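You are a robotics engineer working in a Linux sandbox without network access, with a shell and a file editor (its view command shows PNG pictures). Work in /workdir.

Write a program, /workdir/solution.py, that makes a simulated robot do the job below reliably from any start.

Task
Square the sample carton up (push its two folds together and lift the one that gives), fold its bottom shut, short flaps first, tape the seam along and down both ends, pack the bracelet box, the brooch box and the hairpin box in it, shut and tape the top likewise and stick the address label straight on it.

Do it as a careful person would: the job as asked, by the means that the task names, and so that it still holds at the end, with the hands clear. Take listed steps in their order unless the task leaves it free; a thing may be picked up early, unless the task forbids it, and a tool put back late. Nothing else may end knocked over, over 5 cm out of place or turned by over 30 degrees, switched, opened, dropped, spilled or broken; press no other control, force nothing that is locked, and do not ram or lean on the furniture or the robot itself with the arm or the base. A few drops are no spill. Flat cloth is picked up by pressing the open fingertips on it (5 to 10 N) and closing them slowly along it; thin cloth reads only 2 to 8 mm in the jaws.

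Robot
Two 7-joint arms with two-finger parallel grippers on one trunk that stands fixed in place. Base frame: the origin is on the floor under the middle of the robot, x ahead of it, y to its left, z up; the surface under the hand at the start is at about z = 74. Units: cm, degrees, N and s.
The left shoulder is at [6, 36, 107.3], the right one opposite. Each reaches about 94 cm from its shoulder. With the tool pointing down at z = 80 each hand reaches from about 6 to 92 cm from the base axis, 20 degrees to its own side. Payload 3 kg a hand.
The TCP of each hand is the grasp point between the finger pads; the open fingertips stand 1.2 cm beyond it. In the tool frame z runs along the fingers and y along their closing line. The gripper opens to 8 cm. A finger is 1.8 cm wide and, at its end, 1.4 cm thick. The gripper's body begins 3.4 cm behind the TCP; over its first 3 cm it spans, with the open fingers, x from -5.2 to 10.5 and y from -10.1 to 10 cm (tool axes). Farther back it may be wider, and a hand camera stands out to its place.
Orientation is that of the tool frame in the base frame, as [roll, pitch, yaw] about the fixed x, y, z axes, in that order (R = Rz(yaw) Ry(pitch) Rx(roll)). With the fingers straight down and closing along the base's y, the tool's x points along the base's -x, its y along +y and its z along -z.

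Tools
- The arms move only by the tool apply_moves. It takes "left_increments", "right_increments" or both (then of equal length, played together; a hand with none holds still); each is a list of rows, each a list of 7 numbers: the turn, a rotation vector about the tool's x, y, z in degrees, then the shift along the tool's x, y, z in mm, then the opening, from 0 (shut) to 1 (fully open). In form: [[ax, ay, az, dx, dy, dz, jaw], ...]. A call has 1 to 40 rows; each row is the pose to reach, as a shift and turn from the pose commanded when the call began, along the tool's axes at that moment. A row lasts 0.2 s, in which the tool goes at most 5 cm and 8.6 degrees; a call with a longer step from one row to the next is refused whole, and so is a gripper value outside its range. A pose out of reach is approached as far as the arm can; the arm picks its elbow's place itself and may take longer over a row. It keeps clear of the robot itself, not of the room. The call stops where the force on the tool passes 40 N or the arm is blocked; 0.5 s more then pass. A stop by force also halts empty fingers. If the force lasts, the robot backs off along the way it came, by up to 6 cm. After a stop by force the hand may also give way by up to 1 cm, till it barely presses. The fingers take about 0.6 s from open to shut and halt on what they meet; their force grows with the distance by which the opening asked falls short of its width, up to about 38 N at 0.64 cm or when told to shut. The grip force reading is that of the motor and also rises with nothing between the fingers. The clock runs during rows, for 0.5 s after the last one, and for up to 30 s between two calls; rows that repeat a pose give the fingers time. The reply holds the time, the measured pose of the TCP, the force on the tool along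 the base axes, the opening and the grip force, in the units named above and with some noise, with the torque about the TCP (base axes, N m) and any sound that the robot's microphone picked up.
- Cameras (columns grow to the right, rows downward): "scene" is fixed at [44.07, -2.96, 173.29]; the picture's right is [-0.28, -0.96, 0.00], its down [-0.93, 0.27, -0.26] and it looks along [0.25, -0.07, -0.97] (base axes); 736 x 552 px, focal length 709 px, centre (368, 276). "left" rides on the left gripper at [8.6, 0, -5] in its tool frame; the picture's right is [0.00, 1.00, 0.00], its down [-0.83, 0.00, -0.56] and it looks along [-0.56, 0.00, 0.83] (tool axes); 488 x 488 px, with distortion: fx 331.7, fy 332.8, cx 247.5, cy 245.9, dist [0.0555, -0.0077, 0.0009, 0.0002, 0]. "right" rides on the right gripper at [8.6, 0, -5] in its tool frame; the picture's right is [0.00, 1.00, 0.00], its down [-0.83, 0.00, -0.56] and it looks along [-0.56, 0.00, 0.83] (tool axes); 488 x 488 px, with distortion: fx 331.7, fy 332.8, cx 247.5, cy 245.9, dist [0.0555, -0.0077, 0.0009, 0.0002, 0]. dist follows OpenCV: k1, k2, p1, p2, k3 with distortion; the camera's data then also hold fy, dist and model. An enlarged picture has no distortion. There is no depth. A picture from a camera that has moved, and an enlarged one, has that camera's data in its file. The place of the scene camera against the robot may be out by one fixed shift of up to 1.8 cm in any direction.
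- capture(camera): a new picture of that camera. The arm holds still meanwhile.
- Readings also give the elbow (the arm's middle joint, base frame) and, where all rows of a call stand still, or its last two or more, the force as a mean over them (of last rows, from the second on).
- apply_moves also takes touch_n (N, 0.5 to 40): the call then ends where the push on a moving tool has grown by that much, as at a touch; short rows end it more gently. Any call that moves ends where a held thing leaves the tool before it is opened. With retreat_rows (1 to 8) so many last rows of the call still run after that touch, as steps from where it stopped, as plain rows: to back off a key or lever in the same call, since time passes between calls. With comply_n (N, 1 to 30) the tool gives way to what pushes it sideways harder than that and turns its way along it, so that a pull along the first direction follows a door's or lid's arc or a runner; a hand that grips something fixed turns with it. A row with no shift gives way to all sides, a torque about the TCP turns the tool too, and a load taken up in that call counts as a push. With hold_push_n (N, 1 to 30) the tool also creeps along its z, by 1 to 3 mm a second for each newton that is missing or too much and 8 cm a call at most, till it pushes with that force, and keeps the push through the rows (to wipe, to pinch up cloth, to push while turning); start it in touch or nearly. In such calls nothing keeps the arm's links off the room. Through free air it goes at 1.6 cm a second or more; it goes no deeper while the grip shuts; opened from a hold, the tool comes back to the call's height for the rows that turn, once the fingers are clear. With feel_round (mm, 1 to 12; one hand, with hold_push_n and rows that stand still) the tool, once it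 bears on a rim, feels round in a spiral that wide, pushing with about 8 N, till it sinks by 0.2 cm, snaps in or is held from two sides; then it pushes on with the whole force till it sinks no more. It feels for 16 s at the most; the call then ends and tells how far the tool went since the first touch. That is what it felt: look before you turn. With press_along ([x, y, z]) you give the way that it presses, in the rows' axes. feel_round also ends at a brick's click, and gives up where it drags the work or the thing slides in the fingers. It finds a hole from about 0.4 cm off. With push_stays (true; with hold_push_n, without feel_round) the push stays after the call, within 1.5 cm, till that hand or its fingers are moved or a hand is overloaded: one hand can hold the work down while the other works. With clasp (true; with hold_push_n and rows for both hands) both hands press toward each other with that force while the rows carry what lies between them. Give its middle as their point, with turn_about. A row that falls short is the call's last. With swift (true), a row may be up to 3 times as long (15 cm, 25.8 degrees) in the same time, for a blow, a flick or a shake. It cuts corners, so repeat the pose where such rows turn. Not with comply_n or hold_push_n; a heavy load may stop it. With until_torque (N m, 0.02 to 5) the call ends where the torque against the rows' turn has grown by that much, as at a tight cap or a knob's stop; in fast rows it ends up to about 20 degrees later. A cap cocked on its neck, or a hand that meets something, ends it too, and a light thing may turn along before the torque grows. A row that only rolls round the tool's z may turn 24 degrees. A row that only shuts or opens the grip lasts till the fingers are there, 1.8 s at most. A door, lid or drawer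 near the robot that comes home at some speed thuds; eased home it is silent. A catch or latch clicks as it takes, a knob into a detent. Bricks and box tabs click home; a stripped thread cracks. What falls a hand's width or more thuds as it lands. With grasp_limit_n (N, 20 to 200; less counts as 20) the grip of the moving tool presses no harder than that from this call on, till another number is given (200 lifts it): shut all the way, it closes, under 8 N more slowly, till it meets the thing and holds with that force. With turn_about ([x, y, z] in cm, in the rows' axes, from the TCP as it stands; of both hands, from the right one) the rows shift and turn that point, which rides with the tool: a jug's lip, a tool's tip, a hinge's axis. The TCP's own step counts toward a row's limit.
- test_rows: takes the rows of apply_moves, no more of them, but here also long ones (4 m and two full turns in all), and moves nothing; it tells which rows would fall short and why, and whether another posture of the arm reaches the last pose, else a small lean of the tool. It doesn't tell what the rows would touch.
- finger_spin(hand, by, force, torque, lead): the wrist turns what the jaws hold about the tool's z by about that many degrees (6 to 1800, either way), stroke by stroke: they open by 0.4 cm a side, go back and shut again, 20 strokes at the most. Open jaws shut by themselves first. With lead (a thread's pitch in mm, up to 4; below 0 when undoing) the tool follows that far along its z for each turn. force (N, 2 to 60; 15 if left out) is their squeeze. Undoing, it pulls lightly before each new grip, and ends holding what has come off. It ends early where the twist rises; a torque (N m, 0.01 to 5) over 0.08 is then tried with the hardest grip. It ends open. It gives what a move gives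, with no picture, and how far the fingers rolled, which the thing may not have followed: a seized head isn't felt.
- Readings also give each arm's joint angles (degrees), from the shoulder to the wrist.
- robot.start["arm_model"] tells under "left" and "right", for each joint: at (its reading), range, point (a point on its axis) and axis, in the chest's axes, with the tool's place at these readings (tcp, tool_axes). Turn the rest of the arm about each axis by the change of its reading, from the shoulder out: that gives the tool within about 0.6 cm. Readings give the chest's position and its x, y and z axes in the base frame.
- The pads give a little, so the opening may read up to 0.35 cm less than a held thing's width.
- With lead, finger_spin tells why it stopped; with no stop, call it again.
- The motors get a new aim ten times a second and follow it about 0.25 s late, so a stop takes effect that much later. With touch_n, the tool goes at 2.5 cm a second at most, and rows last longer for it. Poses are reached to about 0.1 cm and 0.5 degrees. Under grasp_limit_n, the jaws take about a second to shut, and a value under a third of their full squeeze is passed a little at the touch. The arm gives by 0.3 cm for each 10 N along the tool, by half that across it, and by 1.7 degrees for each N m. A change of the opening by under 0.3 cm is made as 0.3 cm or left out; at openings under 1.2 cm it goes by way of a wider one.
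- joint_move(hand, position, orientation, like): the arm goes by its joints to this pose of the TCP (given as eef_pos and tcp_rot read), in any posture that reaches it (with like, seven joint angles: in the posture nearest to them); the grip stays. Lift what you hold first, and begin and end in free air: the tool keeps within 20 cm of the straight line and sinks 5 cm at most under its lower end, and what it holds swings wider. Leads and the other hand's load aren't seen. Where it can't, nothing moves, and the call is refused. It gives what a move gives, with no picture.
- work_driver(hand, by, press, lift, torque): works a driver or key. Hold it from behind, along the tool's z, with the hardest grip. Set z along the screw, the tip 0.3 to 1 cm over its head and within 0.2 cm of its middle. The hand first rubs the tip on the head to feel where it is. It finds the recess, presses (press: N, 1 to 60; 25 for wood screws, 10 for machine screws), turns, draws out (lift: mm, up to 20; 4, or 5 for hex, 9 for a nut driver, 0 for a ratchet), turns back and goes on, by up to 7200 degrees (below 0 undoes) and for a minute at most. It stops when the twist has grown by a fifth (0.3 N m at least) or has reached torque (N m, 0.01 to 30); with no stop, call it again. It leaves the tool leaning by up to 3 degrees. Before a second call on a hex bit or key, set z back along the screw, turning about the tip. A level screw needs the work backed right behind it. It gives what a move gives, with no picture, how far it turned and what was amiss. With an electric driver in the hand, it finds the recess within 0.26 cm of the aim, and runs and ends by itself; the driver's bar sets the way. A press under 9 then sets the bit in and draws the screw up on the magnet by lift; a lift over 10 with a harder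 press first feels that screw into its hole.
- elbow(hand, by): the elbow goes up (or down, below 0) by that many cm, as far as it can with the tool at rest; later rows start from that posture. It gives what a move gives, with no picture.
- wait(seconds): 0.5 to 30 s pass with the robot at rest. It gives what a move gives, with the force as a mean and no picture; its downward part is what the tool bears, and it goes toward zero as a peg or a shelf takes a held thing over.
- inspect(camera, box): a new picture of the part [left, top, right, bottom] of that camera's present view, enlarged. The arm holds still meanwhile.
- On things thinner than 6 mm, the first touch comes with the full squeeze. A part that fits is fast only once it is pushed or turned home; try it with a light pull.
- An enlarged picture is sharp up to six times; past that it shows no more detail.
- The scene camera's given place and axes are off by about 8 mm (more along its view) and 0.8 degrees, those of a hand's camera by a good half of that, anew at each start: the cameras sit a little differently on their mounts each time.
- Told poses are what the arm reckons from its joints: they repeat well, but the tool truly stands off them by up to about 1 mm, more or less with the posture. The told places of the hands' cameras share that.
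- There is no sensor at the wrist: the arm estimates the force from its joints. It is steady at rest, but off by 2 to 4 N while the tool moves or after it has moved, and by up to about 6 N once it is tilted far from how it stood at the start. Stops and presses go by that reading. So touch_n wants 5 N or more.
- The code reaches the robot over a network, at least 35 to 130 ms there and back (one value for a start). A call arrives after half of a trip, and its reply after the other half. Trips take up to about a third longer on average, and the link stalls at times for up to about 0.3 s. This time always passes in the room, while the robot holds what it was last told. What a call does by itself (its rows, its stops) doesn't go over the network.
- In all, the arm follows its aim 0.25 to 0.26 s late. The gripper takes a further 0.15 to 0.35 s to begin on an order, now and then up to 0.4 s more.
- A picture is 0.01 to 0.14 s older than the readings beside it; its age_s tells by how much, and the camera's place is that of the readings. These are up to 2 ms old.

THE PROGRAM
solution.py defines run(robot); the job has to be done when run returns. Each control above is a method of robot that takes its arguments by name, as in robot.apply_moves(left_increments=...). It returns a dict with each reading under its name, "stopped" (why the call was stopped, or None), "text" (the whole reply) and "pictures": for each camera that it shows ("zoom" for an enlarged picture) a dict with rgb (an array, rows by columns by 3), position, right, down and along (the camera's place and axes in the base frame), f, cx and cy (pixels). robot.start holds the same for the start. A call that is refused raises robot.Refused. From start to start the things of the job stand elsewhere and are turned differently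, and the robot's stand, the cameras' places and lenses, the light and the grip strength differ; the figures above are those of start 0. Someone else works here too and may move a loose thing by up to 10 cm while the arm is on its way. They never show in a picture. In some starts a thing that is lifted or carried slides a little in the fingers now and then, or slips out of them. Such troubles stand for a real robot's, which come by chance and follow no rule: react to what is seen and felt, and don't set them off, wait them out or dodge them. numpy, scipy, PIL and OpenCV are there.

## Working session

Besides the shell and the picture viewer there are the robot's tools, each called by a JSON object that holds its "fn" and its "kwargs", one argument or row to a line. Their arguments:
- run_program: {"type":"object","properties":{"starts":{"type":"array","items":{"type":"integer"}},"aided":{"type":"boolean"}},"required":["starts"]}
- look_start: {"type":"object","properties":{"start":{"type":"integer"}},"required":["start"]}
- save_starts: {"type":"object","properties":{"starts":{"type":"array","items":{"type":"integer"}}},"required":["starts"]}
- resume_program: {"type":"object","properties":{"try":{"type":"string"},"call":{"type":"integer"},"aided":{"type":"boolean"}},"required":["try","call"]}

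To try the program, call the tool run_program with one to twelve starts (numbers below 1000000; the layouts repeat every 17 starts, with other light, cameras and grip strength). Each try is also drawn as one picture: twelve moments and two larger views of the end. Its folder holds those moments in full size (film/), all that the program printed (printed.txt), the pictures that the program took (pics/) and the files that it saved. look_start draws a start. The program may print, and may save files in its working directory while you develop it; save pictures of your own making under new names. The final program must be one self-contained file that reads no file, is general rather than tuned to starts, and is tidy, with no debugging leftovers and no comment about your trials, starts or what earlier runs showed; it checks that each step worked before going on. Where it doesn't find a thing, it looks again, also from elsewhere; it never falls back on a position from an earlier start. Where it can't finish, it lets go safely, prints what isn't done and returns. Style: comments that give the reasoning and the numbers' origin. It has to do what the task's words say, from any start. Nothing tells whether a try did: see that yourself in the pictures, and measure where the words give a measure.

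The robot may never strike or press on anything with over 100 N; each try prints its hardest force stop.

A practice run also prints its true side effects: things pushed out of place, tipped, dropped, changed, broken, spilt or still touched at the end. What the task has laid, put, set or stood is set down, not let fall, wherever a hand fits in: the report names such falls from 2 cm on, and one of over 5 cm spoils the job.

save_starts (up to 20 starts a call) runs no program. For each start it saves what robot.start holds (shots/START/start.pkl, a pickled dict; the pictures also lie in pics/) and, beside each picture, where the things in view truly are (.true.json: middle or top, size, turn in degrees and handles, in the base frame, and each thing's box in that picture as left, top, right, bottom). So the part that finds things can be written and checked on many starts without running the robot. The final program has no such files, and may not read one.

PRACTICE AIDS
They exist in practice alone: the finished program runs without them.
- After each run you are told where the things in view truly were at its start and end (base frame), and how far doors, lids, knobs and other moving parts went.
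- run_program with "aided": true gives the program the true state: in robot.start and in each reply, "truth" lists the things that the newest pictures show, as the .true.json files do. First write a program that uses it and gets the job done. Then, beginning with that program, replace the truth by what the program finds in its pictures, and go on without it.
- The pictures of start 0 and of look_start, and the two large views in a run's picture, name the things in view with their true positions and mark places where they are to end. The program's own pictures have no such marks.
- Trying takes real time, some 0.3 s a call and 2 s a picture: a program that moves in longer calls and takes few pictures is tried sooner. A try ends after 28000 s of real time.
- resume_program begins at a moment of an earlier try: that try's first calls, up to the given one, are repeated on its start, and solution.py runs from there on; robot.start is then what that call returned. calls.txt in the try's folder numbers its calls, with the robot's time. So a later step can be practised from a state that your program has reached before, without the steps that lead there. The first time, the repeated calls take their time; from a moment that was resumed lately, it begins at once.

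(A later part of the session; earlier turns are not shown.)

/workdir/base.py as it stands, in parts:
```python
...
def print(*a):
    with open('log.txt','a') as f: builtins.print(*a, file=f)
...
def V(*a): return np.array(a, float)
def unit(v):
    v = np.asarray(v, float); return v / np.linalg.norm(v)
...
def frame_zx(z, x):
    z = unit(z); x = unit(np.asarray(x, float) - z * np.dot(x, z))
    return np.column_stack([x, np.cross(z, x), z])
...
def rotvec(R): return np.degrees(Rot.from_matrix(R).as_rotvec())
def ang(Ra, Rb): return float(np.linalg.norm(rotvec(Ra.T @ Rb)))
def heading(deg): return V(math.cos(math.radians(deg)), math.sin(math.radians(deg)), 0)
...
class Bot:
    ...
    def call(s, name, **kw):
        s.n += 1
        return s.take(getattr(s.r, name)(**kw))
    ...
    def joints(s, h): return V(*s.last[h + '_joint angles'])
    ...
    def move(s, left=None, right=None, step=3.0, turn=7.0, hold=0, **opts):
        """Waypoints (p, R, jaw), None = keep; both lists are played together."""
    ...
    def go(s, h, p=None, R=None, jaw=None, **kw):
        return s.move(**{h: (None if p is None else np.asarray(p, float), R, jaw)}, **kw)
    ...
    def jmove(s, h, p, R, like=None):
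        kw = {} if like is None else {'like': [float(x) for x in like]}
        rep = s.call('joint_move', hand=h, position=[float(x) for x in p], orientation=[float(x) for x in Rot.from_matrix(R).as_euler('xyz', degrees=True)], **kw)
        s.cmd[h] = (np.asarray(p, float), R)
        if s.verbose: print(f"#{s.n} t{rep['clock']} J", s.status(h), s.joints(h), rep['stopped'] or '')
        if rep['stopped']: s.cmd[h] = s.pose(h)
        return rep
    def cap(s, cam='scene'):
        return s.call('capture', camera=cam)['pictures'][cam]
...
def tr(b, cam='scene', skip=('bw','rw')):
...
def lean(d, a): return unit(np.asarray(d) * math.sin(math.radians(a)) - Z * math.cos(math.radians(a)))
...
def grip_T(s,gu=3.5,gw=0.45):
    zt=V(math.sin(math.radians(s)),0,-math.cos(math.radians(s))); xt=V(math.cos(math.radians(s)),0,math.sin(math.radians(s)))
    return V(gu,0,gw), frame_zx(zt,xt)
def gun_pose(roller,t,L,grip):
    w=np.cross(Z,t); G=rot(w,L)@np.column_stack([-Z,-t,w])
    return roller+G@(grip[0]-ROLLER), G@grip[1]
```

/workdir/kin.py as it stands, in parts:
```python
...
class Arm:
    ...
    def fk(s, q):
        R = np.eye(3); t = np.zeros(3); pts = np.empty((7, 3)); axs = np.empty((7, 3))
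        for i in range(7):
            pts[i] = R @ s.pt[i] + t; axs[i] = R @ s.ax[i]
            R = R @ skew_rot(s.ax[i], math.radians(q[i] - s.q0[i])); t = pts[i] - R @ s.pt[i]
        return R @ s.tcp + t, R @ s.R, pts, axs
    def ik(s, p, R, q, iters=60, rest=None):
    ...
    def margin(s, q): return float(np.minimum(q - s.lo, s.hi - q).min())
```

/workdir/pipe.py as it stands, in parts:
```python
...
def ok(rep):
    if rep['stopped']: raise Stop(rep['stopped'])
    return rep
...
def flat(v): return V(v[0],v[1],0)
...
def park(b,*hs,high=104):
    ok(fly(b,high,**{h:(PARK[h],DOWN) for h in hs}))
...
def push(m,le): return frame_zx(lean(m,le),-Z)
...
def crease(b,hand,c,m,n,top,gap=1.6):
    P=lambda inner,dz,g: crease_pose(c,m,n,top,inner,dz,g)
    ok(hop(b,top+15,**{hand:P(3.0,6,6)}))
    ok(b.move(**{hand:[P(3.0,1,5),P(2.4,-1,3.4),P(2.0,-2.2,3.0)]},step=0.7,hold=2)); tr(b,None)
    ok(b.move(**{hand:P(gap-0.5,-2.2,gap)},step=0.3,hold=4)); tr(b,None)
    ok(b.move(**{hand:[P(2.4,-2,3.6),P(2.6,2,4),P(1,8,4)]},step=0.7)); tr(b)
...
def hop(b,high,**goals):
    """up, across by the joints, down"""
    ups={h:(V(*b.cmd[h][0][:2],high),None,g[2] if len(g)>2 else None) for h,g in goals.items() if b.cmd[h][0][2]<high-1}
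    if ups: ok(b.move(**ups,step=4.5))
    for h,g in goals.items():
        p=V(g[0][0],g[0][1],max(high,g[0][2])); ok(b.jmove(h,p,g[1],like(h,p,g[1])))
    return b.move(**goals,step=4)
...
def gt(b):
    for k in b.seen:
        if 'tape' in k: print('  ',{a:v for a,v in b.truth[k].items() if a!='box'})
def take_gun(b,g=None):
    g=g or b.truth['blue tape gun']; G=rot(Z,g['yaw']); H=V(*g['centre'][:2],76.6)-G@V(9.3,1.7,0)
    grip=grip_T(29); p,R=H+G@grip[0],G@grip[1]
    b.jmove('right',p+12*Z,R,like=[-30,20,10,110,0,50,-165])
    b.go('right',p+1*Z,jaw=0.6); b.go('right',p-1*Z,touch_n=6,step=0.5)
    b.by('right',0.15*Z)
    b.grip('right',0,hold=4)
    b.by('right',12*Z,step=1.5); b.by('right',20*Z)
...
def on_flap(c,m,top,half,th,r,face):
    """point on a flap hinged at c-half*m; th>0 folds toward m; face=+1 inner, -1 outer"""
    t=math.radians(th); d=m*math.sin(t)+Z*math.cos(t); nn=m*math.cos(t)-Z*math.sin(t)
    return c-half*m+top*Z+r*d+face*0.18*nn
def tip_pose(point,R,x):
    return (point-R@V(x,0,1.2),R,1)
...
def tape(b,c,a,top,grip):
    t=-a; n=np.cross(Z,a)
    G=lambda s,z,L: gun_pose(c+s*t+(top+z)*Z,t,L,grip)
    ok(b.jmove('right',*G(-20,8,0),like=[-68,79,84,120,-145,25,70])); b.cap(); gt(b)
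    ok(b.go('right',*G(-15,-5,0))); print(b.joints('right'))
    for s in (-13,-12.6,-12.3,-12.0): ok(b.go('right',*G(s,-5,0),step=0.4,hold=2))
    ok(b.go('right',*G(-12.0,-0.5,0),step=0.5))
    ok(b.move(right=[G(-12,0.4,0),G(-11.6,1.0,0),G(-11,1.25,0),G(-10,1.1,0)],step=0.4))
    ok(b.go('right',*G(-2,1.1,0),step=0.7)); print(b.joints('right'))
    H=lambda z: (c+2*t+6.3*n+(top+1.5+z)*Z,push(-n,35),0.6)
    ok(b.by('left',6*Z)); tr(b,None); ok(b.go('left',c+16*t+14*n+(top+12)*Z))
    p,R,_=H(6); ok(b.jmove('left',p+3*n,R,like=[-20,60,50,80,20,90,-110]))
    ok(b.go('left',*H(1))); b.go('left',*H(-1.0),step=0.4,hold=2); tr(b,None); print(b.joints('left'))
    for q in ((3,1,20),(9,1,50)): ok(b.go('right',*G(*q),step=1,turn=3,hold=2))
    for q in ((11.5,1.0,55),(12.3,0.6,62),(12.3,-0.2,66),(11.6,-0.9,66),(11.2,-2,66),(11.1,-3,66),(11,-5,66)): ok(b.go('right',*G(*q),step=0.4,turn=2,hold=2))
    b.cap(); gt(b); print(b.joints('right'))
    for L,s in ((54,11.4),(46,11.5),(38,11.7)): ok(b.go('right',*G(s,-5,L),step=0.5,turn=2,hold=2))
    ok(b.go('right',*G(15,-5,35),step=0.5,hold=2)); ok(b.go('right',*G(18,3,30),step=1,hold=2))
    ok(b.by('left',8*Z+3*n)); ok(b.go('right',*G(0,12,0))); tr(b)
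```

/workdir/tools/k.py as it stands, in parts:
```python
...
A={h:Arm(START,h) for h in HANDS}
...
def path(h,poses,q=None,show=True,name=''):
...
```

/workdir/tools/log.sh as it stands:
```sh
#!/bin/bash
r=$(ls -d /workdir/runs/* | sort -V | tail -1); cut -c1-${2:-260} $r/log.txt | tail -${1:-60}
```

```bash
cd /workdir
grep -h "^\[" runs/039_start4/log.txt runs/043_start4/log.txt runs/044_start4/log.txt runs/047_start4/log.txt | head -20; grep -h " J R" runs/04[0-8]_start4/log.txt | cut -c1-140
cat > tools/gunk3.py <<'EOF'
import sys; sys.path.insert(0,'/workdir/tools')
from k import *
a=A['right']
def sols(p,R):
    out=[]
    for q5 in (-140,-60,0,60,140):
      for q7 in (-170,-60,60):
        for sw in (0,40,80):
            az=math.degrees(math.atan2(p[1]+36,p[0]-6))
            q,e=a.ik(p,R,V(az-sw,20+sw/1.5,sw,120,q5,30,q7),iters=60)
            if e<0.2 and all(np.abs(q-o).max()>25 for o in out): out.append(q)
    return out
for (gx,gy,gyaw) in ((68.7,-51,13),(67,-52,-23),(64,-63,-9),(78,-60,20)):
    G=rot(Z,gyaw); H=V(gx,gy,76.6)-G@V(9.3,1.7,0); g=grip_T(29); p,R=H+G@g[0],G@g[1]
    print('gun',gx,gy,gyaw)
    for q in sols(p,R):
        pts=a.fk(q)[2]; print('  ',fmt(q,0),'m%.0f'%a.margin(q),'elbow',fmt(pts[3],0),'wrist',fmt(pts[5],0))
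c=V(53,-14,0); t=-heading(-60)
for top in (91.5,84):
  for s,z,L in ((-15,-5,0),(11,-5,66)):
    p,R=gun_pose(c+s*t+(top+z)*Z,t,L,grip_T(23.4,3.3,0)); print('tape',top,s,fmt(p))
    for q in sols(p,R):
        pts=a.fk(q)[2]
        if pts[3][2]>100: print('  ',fmt(q,0),'m%.0f'%a.margin(q),'elbow',fmt(pts[3],0),'wrist',fmt(pts[5],0))
EOF
python3 tools/gunk3.py
```

```text
[ 36.1  14.    4.1 128.4   9.5  23.2 -26.4]
[-83.4  38.6  99.7 129.3  59.1  -3.  -89.7]
[ -78.7   69.4   87.9  128.2 -131.7   17.8   62.2]
[ -75.5   63.7  101.3  136.7 -127.2   30.8   72.8]
[ -69.4   61.8  104.3  139.3 -128.9   38.6   80.8]
[ -63.2   59.8  105.9  140.1 -129.    44.7   86. ]
[   1.8   48.    37.2   79.5    4.3   75.8 -118. ] [33.69, 30.2, 123.5]
[ -65.    49.6  108.5  140.8 -129.3   49.3   76.4]
[ -27.9   24.    92.4  134.4 -120.2   68.1   73.6]
[  -7.3   28.9   75.2  132.6 -124.2   75.7   77.3]
[ -42.5   32.3   97.8  138.1 -128.    56.6   91. ]
[   8.2   36.    64.1  129.2 -127.2   87.5   68.7]
#3 t194.9 J R [67.8 -28.6 115.5] e0.0/0 F[-0 1 -4] w2.2/28 [-83.2  54.   89.9 123.4 -97.4   5.6  39.9] 
#3 t270.0 J R [63.2 -54.1 98.6] e0.1/0 F[1 2 -3] w2.2/28 [ -89.5   24.3   70.4  128.3  -21.3   25.1 -199.9] 
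#8 t284.2 J R [66.9 -23.2 89.6] e0.0/0 F[2 -2 -2] w4.8/0 [-8.7 51.3  8.5 75.6 40.4 98.7 42.1] 
gun 68.7 -51 13
   [-67 53 38 117 -82 5 -158] m38 elbow [22 -61 121] wrist [47 -61 91]
   [-33 48 2 100 -119 -21 -100] m12 elbow [30 -51 122] wrist [54 -65 94]
   [-36 40 24 118 74 0 72] m33 elbow [29 -49 127] wrist [54 -48 96]
   [-56 57 50 101 116 -22 14] m11 elbow [27 -57 120] wrist [60 -53 99]
   [-12 37 -1 116 90 13 67] m46 elbow [31 -42 128] wrist [55 -48 97]
gun 67 -52 -23
   [-41 38 19 118 -118 9 -70] m42 elbow [27 -51 127] wrist [51 -56 97]
   [-77 57 55 124 -118 35 -93] m42 elbow [19 -63 120] wrist [48 -55 95]
   [9 42 -31 131 -39 -22 -126] m11 elbow [33 -36 126] wrist [45 -52 93]
   [0 38 -18 134 -15 -20 -153] m13 elbow [32 -38 127] wrist [44 -48 91]
   [10 40 -17 114 129 -0 74] m33 elbow [32 -34 126] wrist [57 -40 96]
gun 64 -63 -9
   [-67 47 27 115 -104 1 -118] m34 elbow [20 -60 124] wrist [43 -69 93]
   [-91 62 53 119 -107 22 -133] m37 elbow [12 -66 118] wrist [42 -68 92]
   [-42 40 2 124 -56 -16 -154] m17 elbow [26 -54 126] wrist [41 -65 91]
   [-63 48 44 120 69 -19 79] m14 elbow [24 -58 124] wrist [51 -54 96]
   [-38 39 17 114 106 -2 56] m31 elbow [28 -50 127] wrist [54 -56 98]
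gun 78 -60 20
   [-75 80 60 91 -69 32 -197] m12 elbow [21 -65 109] wrist [56 -67 91]
   [-39 52 19 96 26 16 106] m13 elbow [31 -53 120] wrist [59 -60 94]
   [-18 51 -5 92 59 26 87] m32 elbow [34 -46 121] wrist [61 -59 95]
tape 91.5 -15 [62.1 -29.8 106.4]
   [-90 74 89 135 -126 17 51] m25 elbow [14 -66 116] wrist [47 -46 110]
   [-86 46 93 150 6 -26 -55] m7 elbow [16 -58 130] wrist [40 -34 110]
   [-43 -10 47 139 122 33 -131] m35 elbow [10 -32 139] wrist [44 -32 120]
   [-85 36 84 149 -22 -27 -26] m6 elbow [16 -54 132] wrist [41 -37 107]
   [-9 -7 13 138 123 29 -135] m36 elbow [11 -35 140] wrist [45 -33 120]
   [-69 -22 70 141 124 44 -123] m33 elbow [10 -25 138] wrist [44 -32 119]
   [-101 18 109 134 127 14 -153] m37 elbow [12 -45 138] wrist [46 -34 122]
tape 91.5 11 [39.1 10.1 97.5]
   [49 12 21 137 -112 70 81] m37 elbow [13 -23 137] wrist [21 3 108]
   [-3 37 75 139 -127 94 70] m35 elbow [27 -29 131] wrist [21 1 107]
   [135 73 -62 120 115 -25 -91] m8 elbow [-11 -9 113] wrist [17 10 93]
   [74 12 -4 137 -110 66 82] m37 elbow [11 -22 137] wrist [21 3 108]
   [148 82 -87 141 -41 -2 60] m16 elbow [-16 -12 111] wrist [21 0 106]
   [137 81 -70 114 143 -20 -116] m13 elbow [-12 -9 110] wrist [17 14 95]
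tape 84 -15 [62.1 -29.8 98.9]
   [-88 82 81 134 -140 18 54] m17 elbow [15 -67 110] wrist [47 -46 102]
   [-13 2 16 139 133 34 -150] m31 elbow [15 -36 139] wrist [46 -34 114]
   [-64 6 68 138 133 31 -154] m31 elbow [16 -38 138] wrist [46 -34 114]
   [13 2 -10 139 133 35 -149] m31 elbow [15 -35 139] wrist [46 -34 114]
tape 84 11 [39.1 10.1 90.0]
   [46 24 24 135 -117 78 87] m32 elbow [17 -19 133] wrist [21 4 101]
   [12 41 59 137 -131 96 77] m33 elbow [28 -24 128] wrist [21 2 100]
   [131 80 -55 116 114 -27 -83] m6 elbow [-10 -8 108] wrist [17 9 85]
   [76 23 -6 134 -112 68 91] m28 elbow [12 -17 133] wrist [21 4 101]
   [148 93 -73 141 -3 -3 39] m6 elbow [-16 -12 104] wrist [21 -1 96]
```

```bash
cd /workdir && cat > tools/gunk4.py <<'EOF'
import sys; sys.path.insert(0,'/workdir/tools')
from k import *
a=A['right']; g=grip_T(23.4,3.3,0)
def swing(q0,q1):
    p0=a.fk(q0)[0]; p1=a.fk(q1)[0]; dev=0; low=1e9; out=[]
    for t in np.linspace(0,1,11):
        p,R,pts,_=a.fk(q0+(q1-q0)*t); d=p-p0; u=unit(p1-p0); dev=max(dev,np.linalg.norm(d-u*np.clip(d@u,0,np.linalg.norm(p1-p0)))); low=min(low,p[2])
        G=R@g[1].T; out.append(fmt(p+G@(ROLLER-g[0]),0))
    print(fmt(q0,0),'->',fmt(q1,0),'dev %.0f sink %.0f'%(dev,min(p0[2],p1[2])-low)); print('    roller',*out[::2],out[5])
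c=V(55,-12,0); t=-heading(-58)
for (gx,gy,gyaw) in ((68.7,-51,13),(67,-52,-23),(64,-63,-9),(78,-60,20)):
    G=rot(Z,gyaw); H=V(gx,gy,76.6)-G@V(9.3,1.7,0); gg=grip_T(29); p,R=H+G@gg[0],G@gg[1]
    for name,lk in (('A',[-67,45,38,120,-90,10,-150]),('B',[-25,38,10,118,85,5,70])):
        q,e=a.ik(p,R,V(*lk)); print(gx,gy,gyaw,name,fmt(q,0),'%.1f'%e)
        for dz in range(4,33,4): q,e=a.ik(p+dz*Z,R,q)
        p1,R1=gun_pose(c-20*t+100*Z,t,0,g); q1,e=a.ik(p1,R1,V(-68,79,84,120,-145,25,70))
        swing(q,q1)
EOF
python3 tools/gunk4.py
```

```text
68.7 -51 13 A [-69 54 40 117 -84 6 -157] 0.0
[-104 61 100 121 -64 54 -174] -> [-90 55 97 127 -72 8 16] dev 2 sink 0
    roller [83 -53 111] [84 -59 113] [80 -60 110] [75 -56 104] [70 -44 99] [66 -29 100] [78 -59 107]
68.7 -51 13 B [-24 38 11 117 84 7 68] 0.0
[62 52 -101 120 81 72 102] -> [-90 55 97 127 -72 8 16] dev 55 sink 49
    roller [83 -53 111] [64 -54 68] [41 -36 55] [36 -20 62] [47 -18 75] [66 -29 100] [36 -27 57]
67 -52 -23 A [-65 47 42 122 -116 23 -85] 0.0
[-113 37 105 130 -63 45 -130] -> [-90 55 97 127 -72 8 16] dev 2 sink 0
    roller [78 -62 111] [76 -63 111] [73 -61 108] [70 -54 102] [68 -43 99] [66 -29 100] [72 -58 105]
67 -52 -23 B [11 41 -18 114 128 0 75] 0.0
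[-55 20 55 96 146 -33 35] -> [-90 55 97 127 -72 8 16] dev 12 sink 1
    roller [83 -60 116] [89 -54 119] [88 -40 119] [80 -27 114] [70 -23 106] [66 -29 100] [85 -33 117]
64 -63 -9 A [-73 49 34 116 -104 5 -122] 0.0
[-118 54 100 125 -65 50 -160] -> [-90 55 97 127 -72 8 16] dev 4 sink 0
    roller [77 -70 111] [77 -72 112] [75 -69 109] [72 -60 103] [69 -46 99] [66 -29 100] [73 -65 106]
64 -63 -9 B [-31 38 10 115 104 2 60] 0.0
[55 58 -104 124 83 70 112] -> [-90 55 97 127 -72 8 16] dev 58 sink 51
    roller [77 -70 111] [57 -67 66] [37 -41 51] [35 -20 61] [47 -18 75] [66 -29 100] [34 -28 54]
78 -60 20 A [-75 80 60 91 -69 32 -197] 0.0
[-84 72 94 90 -65 66 -194] -> [-90 55 97 127 -72 8 16] dev 5 sink 0
    roller [93 -60 111] [93 -65 115] [88 -66 114] [81 -60 108] [74 -47 101] [66 -29 100] [85 -64 111]
78 -60 20 B [-11 52 -14 91 68 31 84] 0.0
[28 49 -78 90 77 75 100] -> [-90 55 97 127 -72 8 16] dev 49 sink 44
    roller [93 -60 111] [77 -58 75] [60 -41 62] [52 -27 67] [56 -24 79] [66 -29 100] [55 -33 63]
```

```bash
cd /workdir && python3 - <<'EOF'
s=open('pipe.py').read()
s=s.replace("like=[-30,20,10,110,0,50,-165])","like=[-67,45,38,120,-90,10,-150])")
s=s.replace("ok(b.jmove('right',*G(-20,8,0),like=[-68,79,84,120,-145,25,70])); b.cap(); gt(b)","print(b.joints('right')); ok(b.jmove('right',*b.cmd['right'],like=[-100,55,100,122,-65,52,-170])); ok(b.jmove('right',*G(-19,1,0),like=[-88,78,85,133,-135,18,52])); b.cap(); gt(b)")
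s+='''
def flap_pose(c,m,top,th,r=5.2,jaw=1,out=0,up=0):
    le=float(np.interp(th,[-30,0,90],[20,25,38])); R=push(m,le)
    if th<-le: pt=on_flap(c,m,top,7.68,th,7.5,-1)+(7.5-r)*R[:,2]
    else: pt=on_flap(c,m,top,7.68,th,r,-1)
    return (*tip_pose(pt-out*m+up*Z,R,float(np.interp(th+le,[70,110],[-0.9,0.9])))[:2],jaw)
def shut(b,c,a,top,th0=-15):
    n=np.cross(Z,a); c2=c+5.5*a
    both=lambda *q,**k: dict(right=flap_pose(c2,n,top,*q,jaw=0.8,r=4.8,**k),left=flap_pose(c2,-n,top,*q,jaw=0.8,r=4.8,**k))
    ok(hop(b,top+16,**both(th0,out=1.5,up=4))); ok(b.move(**both(th0,out=1.5))); print(b.joints('left'),b.joints('right'))
    ways=[both(th) for th in (*range(th0,90,15),90)]
    ok(b.move(left=[w['left'] for w in ways],right=[w['right'] for w in ways],step=0.8,hold=2)); tr(b,None)
    ok(b.move(**both(90,up=-0.45),step=0.3,hold=2)); b.call('wait',seconds=6)
    ok(b.move(left=[both(th)['left'] for th in (75,60,45,30,15)]+[both(15,up=6,out=1)['left']],step=1.5)); tr(b,None)
    def H(th,up=0):
        R=frame_zx(lean(a,20),-a); pt=on_flap(c-8*a,-n,top,7.68,th,6.0,-1)
        return (pt+up*Z-R@V(0.9,0,1.2)-1.7*n,R,3.4/8)
    ok(hop(b,top+16,left=H(10,3))); print(b.joints('left'))
    for th in (10,25,40,55,70,80,90): ok(b.go('left',*H(th),step=0.8)); tr(b,None)
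    ok(b.go('left',*H(90,-0.6),step=0.3,hold=2))
    ok(b.move(right=[both(90,up=1)['right'],both(90,up=8,out=5)['right']])); tr(b,None); park(b,'right')
'''
open('pipe.py','w').write(s)
EOF
cat > solution.py <<'EOF'
import sys; sys.path.insert(0,'/workdir')
from pipe import *
def run(robot):
    b = Bot(robot)
    def where():
        tr(b); a=heading(b.truth['sample carton']['yaw']); n=np.cross(Z,a); return flat(b.truth['sample carton']['centre'])-7.68*n+0.35*a,a,n
    try:
        c,a,n=where()
        shut(b,c,a,83.8)
        take_gun(b,dict(centre=[68.7,-51.2],yaw=13))
        c,a,n=where()
        tape(b,c,a,84.0,grip_T(23.4,3.3,0))
    except Stop as e: print('STOP',e); tr(b)
    except robot.Refused as e: print('REFUSED',e); tr(b)
EOF
```

```text
(no output)
```

{"fn": "resume_program", "kwargs": {
  "try": "055_start4",
  "call": 273,
  "aided": true
}}

```text
start 4: the program ran to its end; ended at 525 s after 34 calls; force stops 0; side effects: sample carton back top is still touched; sample carton front top is still touched; sample gun is still touched; picture: runs/058_start4/film.png
truly, at the start (base frame, cm): sample carton middle [66.5, -14.0, 74.2], turned -93.0 degrees; bracelet box middle [68.0, 6.8, 75.6], turned 150.0 degrees; sample carton inside top [62.3, -13.8, 81.8], turned -93.0 degrees; brooch box middle [51.8, 11.8, 75.8], turned -61.0 degrees; hairpin box middle [51.0, 26.4, 75.5], turned 151.0 degrees; address label middle [78.5, 17.6, 81.5], turned -98.0 degrees; sample carton back bottom flap middle [57.1, -28.5, 75.1], turned to 0.0 degrees (shut 90.0, open 0.0); sample carton front bottom flap middle [57.9, -13.5, 74.2], turned to 0.0 degrees (shut 90.0, open 0.0); sample carton left bottom flap middle [58.5, -10.1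, 74.8], turned to 0.0 degrees (shut 90.0, open 0.0); sample carton back wall middle [65.7, -29.0, 75.1], turned to 178.0 degrees (shut 90.0, open 0.0); sample carton left wall middle [66.7, -10.5, 74.8], turned to 2.0 degrees (shut 90.0, open 0.0); sample carton back top flap middle [74.3, -29.5, 75.1], turned to 0.0 degrees (shut 90.0, open 0.0); label feeder middle [81.0, 17.2, 77.7], turned -98.0 degrees; sample carton front top flap middle [75.2, -14.5, 74.2], turned to 0.0 degrees (shut 90.0, open 0.0); sample carton left top flap middle [75.0, -11.0, 74.8], turned to 0.0 degrees (shut 90.0, open 0.0); blue tape gun middle [68.7, -51.2, 76.9], turned 13.0 degrees
truly, at the end (base frame, cm): sample carton middle [61.2, -5.5, 79.0], turned -55.0 degrees; bracelet box middle [55.5, -10.0, 79.7], turned 123.0 degrees; address label middle [78.5, 17.6, 81.5], turned -98.0 degrees; sample carton front top flap middle [58.1, -7.7, 83.8], turned to 90.4 degrees (shut 90.0, open 0.0); blue tape gun middle [68.9, -51.1, 109.1], turned 13.0 degrees; sample carton back top flap middle [52.1, -12.6, 83.8], turned to 90.4 degrees (shut 90.0, open 0.0); sample carton back wall middle [49.0, -14.8, 79.0], turned to 92.6 degrees (shut 90.0, open 0.0); sample carton right top flap middle [59.2, -16.3, 83.3], turned to 92.3 degrees (shut 90.0, open 0.0); sample carton right wall middle [61.5, -19.3, 79.0], turned to 87.4 degrees (shut 90.0, open 0.0); label feeder middle [81.0, 17.2, 77.7], turned -98.0 degrees
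truly, parts that move: sample carton back bottom flap turns from 90 (shut) to 0 (open) degrees: 0 at the start, 0 to 90.2 on the way, 90 at the end; sample carton front bottom flap turns from 90 (shut) to 0 (open) degrees: 0 at the start, 0 to 0 on the way, 0 at the end; sample carton left bottom flap turns from 90 (shut) to 0 (open) degrees: 0 at the start, 0 to 0 on the way, 0 at the end; sample carton back wall turns from 90 (shut) to 0 (open) degrees: 178 at the start, 92.6 to 178 on the way, 92.6 at the end; sample carton left wall turns from 90 (shut) to 0 (open) degrees: 2 at the start, 2 to 87.4 on the way, 87.4 at the end; sample carton back top flap turns from 90 (shut) to 0 (open) degrees: 0 at the start, 0 to 90.4 on the way, 90.4 at the end; sample carton front top flap turns from 90 (shut) to 0 (open) degrees: 0 at the start, 0 to 90.4 on the way, 90.4 at the end; sample carton left top flap turns from 90 (shut) to 0 (open) degrees: 0 at the start, 0 to 93 on the way, 92.9 at the end
```

```bash
cd /workdir && tools/log.sh 130 190 | sed 's/ lw=87//; s/in\[[^]]*\] [-0-9.]* //'
```

```text
   T C[61.2, -5.5, 79.0] y-55.0 t90 bt=21 ft=22 lt=93 rt=92
#2 t468.8 L [61.3 -5.8 99.8] e0.1/0 F[-0 2 1] w6.4/0 R [48.7 -14.7 99.7] e0.1/0 F[-1 1 -1] w6.4/0 
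#3 t470.3 J R [48.5 -21.5 99.8] e0.1/0 F[0 2 1] w6.4/0 [  0.1 -18.8  21.1 156.3  32.6  22.5 -42. ] 
#4 t472.0 J L [68.0 -7.9 99.8] e0.1/0 F[0 1 1] w6.4/0 [  21.3   59.3   21.4   39.6    2.9   91.3 -111.3] 
#5 t472.9 L [68.0 -7.9 93.2] e0.0/0 F[-0 -0 0] w6.4/0 R [48.5 -21.5 93.2] e0.0/0 F[-0 -0 -0] w6.4/0 
#6 t474.0 L [68.0 -7.9 89.2] e0.0/0 F[2 1 1] w6.4/0 R [48.5 -21.5 89.2] e0.0/0 F[0 1 -0] w6.4/0 
[  19.8   61.7   21.    51.1    2.4   78.1 -114.2] [  8.7   1.5  18.3 154.6  58.5   3.1 -66.1]
#7 t478.2 L [60.6 -13.0 85.7] e0.2/0 F[2 3 5] w6.4/0 R [55.9 -16.3 85.6] e0.2/0 F[-1 1 5] w6.4/0 
   T C[61.2, -5.5, 79.0] y-55.0 t90 bt=88 ft=87 lt=93 rt=92
#8 t479.6 L [60.6 -13.1 85.4] e0.4/0 F[1 3 8] w6.4/0 R [55.9 -16.3 85.4] e0.4/0 F[-2 -1 8] w6.4/0 
#10 t489.1 L [65.6 -9.5 95.2] e0.1/0 F[-0 0 1] w6.4/0 
   T C[61.2, -5.5, 79.0] y-55.0 t90 bt=90 ft=33 lt=93 rt=92
#11 t490.5 L [65.5 -9.6 99.8] e0.1/0 F[1 0 -1] w3.6/0 
#12 t493.4 J L [54.9 -1.1 99.8] e0.0/0 F[-2 1 3] w3.3/0 [ 56.8   9.5 -20.2 124.6  19.2  28.6 -33.1] 
#13 t494.4 L [54.9 -1.1 94.3] e0.1/0 F[-2 1 2] w3.3/0 
[ 54.1  15.4 -16.5 125.6  26.2  22.4 -39. ]
#14 t495.8 L [54.9 -1.1 91.2] e0.1/0 F[-2 1 2] w3.3/0 
   T C[61.2, -5.5, 79.0] y-55.0 t90 bt=90 ft=33 lt=93 rt=92
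#15 t496.9 L [53.7 -1.9 90.8] e0.1/0 F[-0 2 1] w3.3/0 
   T C[61.2, -5.5, 79.0] y-55.0 t90 bt=90 ft=33 lt=93 rt=92
#16 t497.8 L [52.6 -2.7 90.0] e0.1/0 F[0 1 1] w3.4/0 
   T C[61.2, -5.5, 79.0] y-55.0 t90 bt=90 ft=40 lt=93 rt=92
#17 t498.8 L [51.8 -3.3 88.9] e0.1/0 F[0 2 2] w3.4/0 
   T C[61.2, -5.5, 79.0] y-55.0 t90 bt=90 ft=54 lt=93 rt=92
#18 t499.7 L [51.1 -3.7 87.6] e0.1/0 F[-2 0 3] w3.3/0 
   T C[61.2, -5.5, 79.0] y-55.0 t90 bt=90 ft=69 lt=93 rt=92
#19 t500.7 L [50.8 -3.9 86.5] e0.1/0 F[-2 3 4] w3.3/0 
   T C[61.2, -5.5, 79.0] y-55.0 t90 bt=90 ft=79 lt=93 rt=92
#20 t501.6 L [50.7 -4.0 85.6] e0.2/0 F[-0 0 6] w3.3/0 
   T C[61.2, -5.5, 79.0] y-55.0 t90 bt=90 ft=88 lt=93 rt=92
#21 t503.0 L [50.7 -4.0 85.4] e0.6/0 F[-3 2 13] w3.3/0 
#22 t505.1 R [51.8 -19.3 93.4] e0.1/0 F[-1 2 0] w6.4/0 
   T C[61.2, -5.5, 79.0] y-55.0 t90 bt=90 ft=90 lt=93 rt=92
#23 t508.2 R [45.0 -45.0 104.0] e0.0/0 F[0 0 -0] w6.4/0 
#24 t512.6 J R [63.5 -54.2 89.1] e0.1/0 F[-2 0 -0] w6.4/0 [ -84.6   44.3   59.7  126.3  -61.9   15.9 -174.7] 
#25 t514.7 R [63.5 -54.3 78.1] e0.1/0 F[-1 2 0] w4.8/0 
#26 t516.0 R [63.4 -54.2 76.2] e0.2/1 F[-2 1 4] w4.8/0 
#27 t516.8 R [63.4 -54.2 76.3] e0.1/1 F[-2 1 3] w4.8/0 
#28 t518.7 R [63.4 -54.2 76.3] e0.1/0 F[-0 2 2] w2.2/27 
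#29 t520.9 R [63.4 -54.2 88.2] e0.1/0 F[-0 2 -4] w2.2/28 
#30 t523.6 R [63.5 -54.1 108.2] e0.1/0 F[-2 2 -4] w2.2/28 
   T C[61.2, -5.5, 79.0] y-55.0 t90 bt=90 ft=90 rt=92
[-106.8   41.2   93.9  124.1  -43.    38.5 -184.8]
#32 t524.9 J R [63.5 -54.1 108.2] e0.1/0 F[1 2 -4] w2.2/28 [-104.    58.9   97.8  121.9  -62.    51.  -174.6] 
REFUSED it found no way there; nothing moved
   T C[61.2, -5.5, 79.0] y-55.0 t90 bt=90 ft=90 rt=92
```

```bash
cd /workdir; tail -3 runs/058_start4/calls.txt; cat > solution.py <<'EOF'
import sys; sys.path.insert(0,'/workdir')
from pipe import *
def run(robot):
    b = Bot(robot); b.jaw['right']=0
    tr(b); a=heading(b.truth['sample carton']['yaw']); n=np.cross(Z,a); c=flat(b.truth['sample carton']['centre'])-7.68*n+0.35*a; t=-a
    G=lambda s,z,L: gun_pose(c+s*t+(84+z)*Z,t,L,grip_T(23.4,3.3,0))
    p0,R0=b.cmd['right']; p,R=G(-19,1,0); print(p,ang(R0,R))
    print(b.call('test_rows',right_increments=[[*map(float,rotvec(R0.T@R)),*map(float,10*R0.T@(p-p0)),0]])['text'][:600])
    for z in (1,6,12,18):
      for like in ([-88,78,85,133,-135,18,52],[-90,55,97,127,-72,8,16],None):
        try:
            b.jmove('right',*G(-19,z,0),like=like); print('OK',z,like); break
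        except robot.Refused as e: print('REFUSED',z,like,e)
      else: continue
      break
    for z in (1,-5):
        b.go('right',*G(-17,z,0)); print(b.joints('right'))
EOF
```

```text
304 523.6 s capture
305 524.9 s joint_move
306 525.0 s capture
```

{"fn": "resume_program", "kwargs": {
  "try": "058_start4",
  "call": 305,
  "aided": true
}}

```text
start 4: the program ran to its end; ended at 532 s after 6 calls; force stops 0; side effects: sample carton back top is still touched; sample carton front top is still touched; sample gun is still touched; picture: runs/059_start4/film.png
truly, at the start (base frame, cm): sample carton middle [66.5, -14.0, 74.2], turned -93.0 degrees; bracelet box middle [68.0, 6.8, 75.6], turned 150.0 degrees; sample carton inside top [62.3, -13.8, 81.8], turned -93.0 degrees; brooch box middle [51.8, 11.8, 75.8], turned -61.0 degrees; hairpin box middle [51.0, 26.4, 75.5], turned 151.0 degrees; address label middle [78.5, 17.6, 81.5], turned -98.0 degrees; sample carton back bottom flap middle [57.1, -28.5, 75.1], turned to 0.0 degrees (shut 90.0, open 0.0); sample carton front bottom flap middle [57.9, -13.5, 74.2], turned to 0.0 degrees (shut 90.0, open 0.0); sample carton left bottom flap middle [58.5, -10.1, 74.8], turned to 0.0 degrees (shut 90.0, open 0.0); sample carton back wall middle [65.7, -29.0, 75.1], turned to 178.0 degrees (shut 90.0, open 0.0); sample carton left wall middle [66.7, -10.5, 74.8], turned to 2.0 degrees (shut 90.0, open 0.0); sample carton back top flap middle [74.3, -29.5, 75.1], turned to 0.0 degrees (shut 90.0, open 0.0); label feeder middle [81.0, 17.2, 77.7], turned -98.0 degrees; sample carton front top flap middle [75.2, -14.5, 74.2], turned to 0.0 degrees (shut 90.0, open 0.0); sample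 carton left top flap middle [75.0, -11.0, 74.8], turned to 0.0 degrees (shut 90.0, open 0.0); blue tape gun middle [68.7, -51.2, 76.9], turned 13.0 degrees
truly, at the end (base frame, cm): sample carton middle [61.2, -5.5, 79.0], turned -55.0 degrees; bracelet box middle [55.5, -10.0, 79.7], turned 123.0 degrees; address label middle [78.5, 17.6, 81.5], turned -98.0 degrees; sample carton front top flap middle [58.1, -7.7, 83.8], turned to 90.4 degrees (shut 90.0, open 0.0); blue tape gun middle [67.5, -28.4, 92.8], turned -44.0 degrees; sample carton back top flap middle [52.1, -12.6, 83.8], turned to 90.4 degrees (shut 90.0, open 0.0); sample carton back wall middle [49.0, -14.8, 79.0], turned to 92.6 degrees (shut 90.0, open 0.0); sample carton right top flap middle [59.2, -16.3, 83.3], turned to 92.3 degrees (shut 90.0, open 0.0); sample carton right wall middle [61.5, -19.3, 79.0], turned to 87.4 degrees (shut 90.0, open 0.0); leaflet middle [99.8, -21.3, 87.3], turned -91.0 degrees; label feeder middle [81.0, 17.2, 77.7], turned -98.0 degrees
truly, parts that move: sample carton back bottom flap turns from 90 (shut) to 0 (open) degrees: 0 at the start, 0 to 0 on the way, 0 at the end; sample carton front bottom flap turns from 90 (shut) to 0 (open) degrees: 0 at the start, 0 to 0 on the way, 0 at the end; sample carton left bottom flap turns from 90 (shut) to 0 (open) degrees: 0 at the start, 0 to 0 on the way, 0 at the end; sample carton back wall turns from 90 (shut) to 0 (open) degrees: 178 at the start, 92.6 to 178 on the way, 92.6 at the end; sample carton left wall turns from 90 (shut) to 0 (open) degrees: 2 at the start, 2 to 87.4 on the way, 87.4 at the end; sample carton back top flap turns from 90 (shut) to 0 (open) degrees: 0 at the start, 0 to 90.4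 on the way, 90.4 at the end; sample carton front top flap turns from 90 (shut) to 0 (open) degrees: 0 at the start, 0 to 90.4 on the way, 90.4 at the end; sample carton left top flap turns from 90 (shut) to 0 (open) degrees: 0 at the start, 0 to 93 on the way, 92.9 at the end
```

```bash
cd /workdir && tools/log.sh 130 400 | sed 's/ lw=87//; s/in\[[^]]*\] [-0-9.]* //'
```

```text
   T C[61.2, -5.5, 79.0] y-55.0 t90 bt=90 ft=90 rt=92
[ 67.84 -28.38 104.9 ] 165.20847416599895
every row is in reach
REFUSED 1 [-88, 78, 85, 133, -135, 18, 52] it found no way there; nothing moved
#4 t530.3 J R [67.9 -28.3 104.9] e0.1/0 F[-1 1 -4] w2.2/28 [-68.4  40.   67.2 134.6 -42.4 -23.3 -11.9] 
OK 1 [-90, 55, 97, 127, -72, 8, 16]
#5 t531.1 R [66.8 -26.7 104.9] e0.1/0 F[1 1 -6] w2.2/28 
[-66.8  36.3  66.7 137.  -39.6 -25.7 -11.4]
#6 t532.0 R [66.8 -26.7 98.8] e0.1/0 F[-1 -0 -4] w2.2/28 
[-57.   41.   55.8 136.6 -36.8 -32.3 -18.3]
```

```bash
cd /workdir && cat > tools/gunk4.py <<'EOF'
import sys; sys.path.insert(0,'/workdir/tools')
from k import *
a=A['right']; g=grip_T(23.4,3.3,0)
def swing(q0,q1):
    p0=a.fk(q0)[0]; p1=a.fk(q1)[0]; dev=0; low=1e9; out=[]
    for t in np.linspace(0,1,11):
        p,R,pts,_=a.fk(q0+(q1-q0)*t); d=p-p0; u=unit(p1-p0+1e-6); dev=max(dev,np.linalg.norm(d-u*np.clip(d@u,0,np.linalg.norm(p1-p0)))); low=min(low,p[2])
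        G=R@g[1].T; out.append(fmt(p+G@(ROLLER-g[0]),0))
    print(fmt(q0,0),'->',fmt(q1,0),'dev %.0f sink %.0f'%(dev,min(p0[2],p1[2])-low)); print('    roller',*out[::2],out[5])
if __name__=='__main__':
  c=V(55.1,-10.2,0); t=-heading(-55)
  q=V(-104,58.9,97.8,121.9,-62,51,-174.6)
  for z in (85,92,99):
    p1,R1=gun_pose(c-19*t+z*Z,t,0,g); q1,e=a.ik(p1,R1,V(-88,78,85,133,-135,18,52)); swing(q,q1); print(a.fk(q1)[2][3])
  p1,R1=gun_pose(c-19*t+85*Z,t,0,g); q1,e=a.ik(p1,R1,V(-88,78,85,133,-135,18,52)); swing(V(-68.4,40,67.2,134.6,-42.4,-23.3,-11.9),q1)
  # self-motion manifold
  q=q1
  for k in range(14):
    print(fmt(q,0),fmt(a.fk(q)[2][3],0))
    pc,Rc,pts,axs=a.fk(q); J=np.vstack([np.cross(axs,pc-pts).T,20*axs.T]); nv=np.linalg.svd(J)[2][-1]; nv*=np.sign(nv[4])
    q,e=a.ik(p1,R1,q+20*nv,iters=4)
EOF
python3 tools/gunk4.py
```

```text
[-104 59 98 122 -62 51 -175] -> [-78 70 81 122 -118 8 43] dev 5 sink 0
    roller [83 -53 110] [84 -61 110] [81 -63 105] [77 -57 96] [73 -43 88] [66 -26 85] [79 -61 101]
[ 20.19 -63.72 117.11]
[-104 59 98 122 -62 51 -175] -> [-81 59 86 124 -98 4 33] dev 4 sink 0
    roller [83 -53 110] [84 -60 111] [81 -61 107] [77 -56 100] [72 -43 93] [66 -26 92] [79 -59 103]
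[ 18.5  -61.72 123.05]
[-104 59 98 122 -62 51 -175] -> [-85 58 95 125 -78 10 18] dev 3 sink 0
    roller [83 -53 110] [84 -58 112] [81 -59 109] [76 -54 103] [71 -42 98] [66 -26 99] [79 -58 106]
[ 16.66 -61.49 124.7 ]
[-68 40 67 135 -42 -23 -12] -> [-78 70 81 122 -118 8 43] dev 4 sink 0
    roller [66 -26 85] [64 -22 85] [63 -21 86] [62 -22 85] [63 -23 85] [66 -26 85] [62 -21 86]
[-78 70 81 122 -118 8 43] [20 -64 117]
[-80 78 84 124 -115 15 35] [20 -65 113]
[-80 84 86 125 -115 19 30] [19 -66 110]
[-81 87 87 126 -115 22 28] [19 -66 109]
[-79 73 83 123 -116 11 39] [20 -64 115]
[-80 81 85 125 -115 17 32] [20 -65 112]
[-80 86 87 126 -115 21 29] [19 -66 109]
[-79 73 82 123 -117 10 40] [20 -64 116]
[-80 81 85 125 -115 17 33] [20 -65 112]
[-80 85 87 126 -115 20 29] [19 -66 109]
[-79 72 82 123 -117 10 40] [20 -64 116]
[-80 80 85 125 -115 16 33] [20 -65 112]
[-80 85 87 126 -115 20 29] [19 -66 109]
[-79 72 82 123 -117 10 40] [20 -64 116]
```

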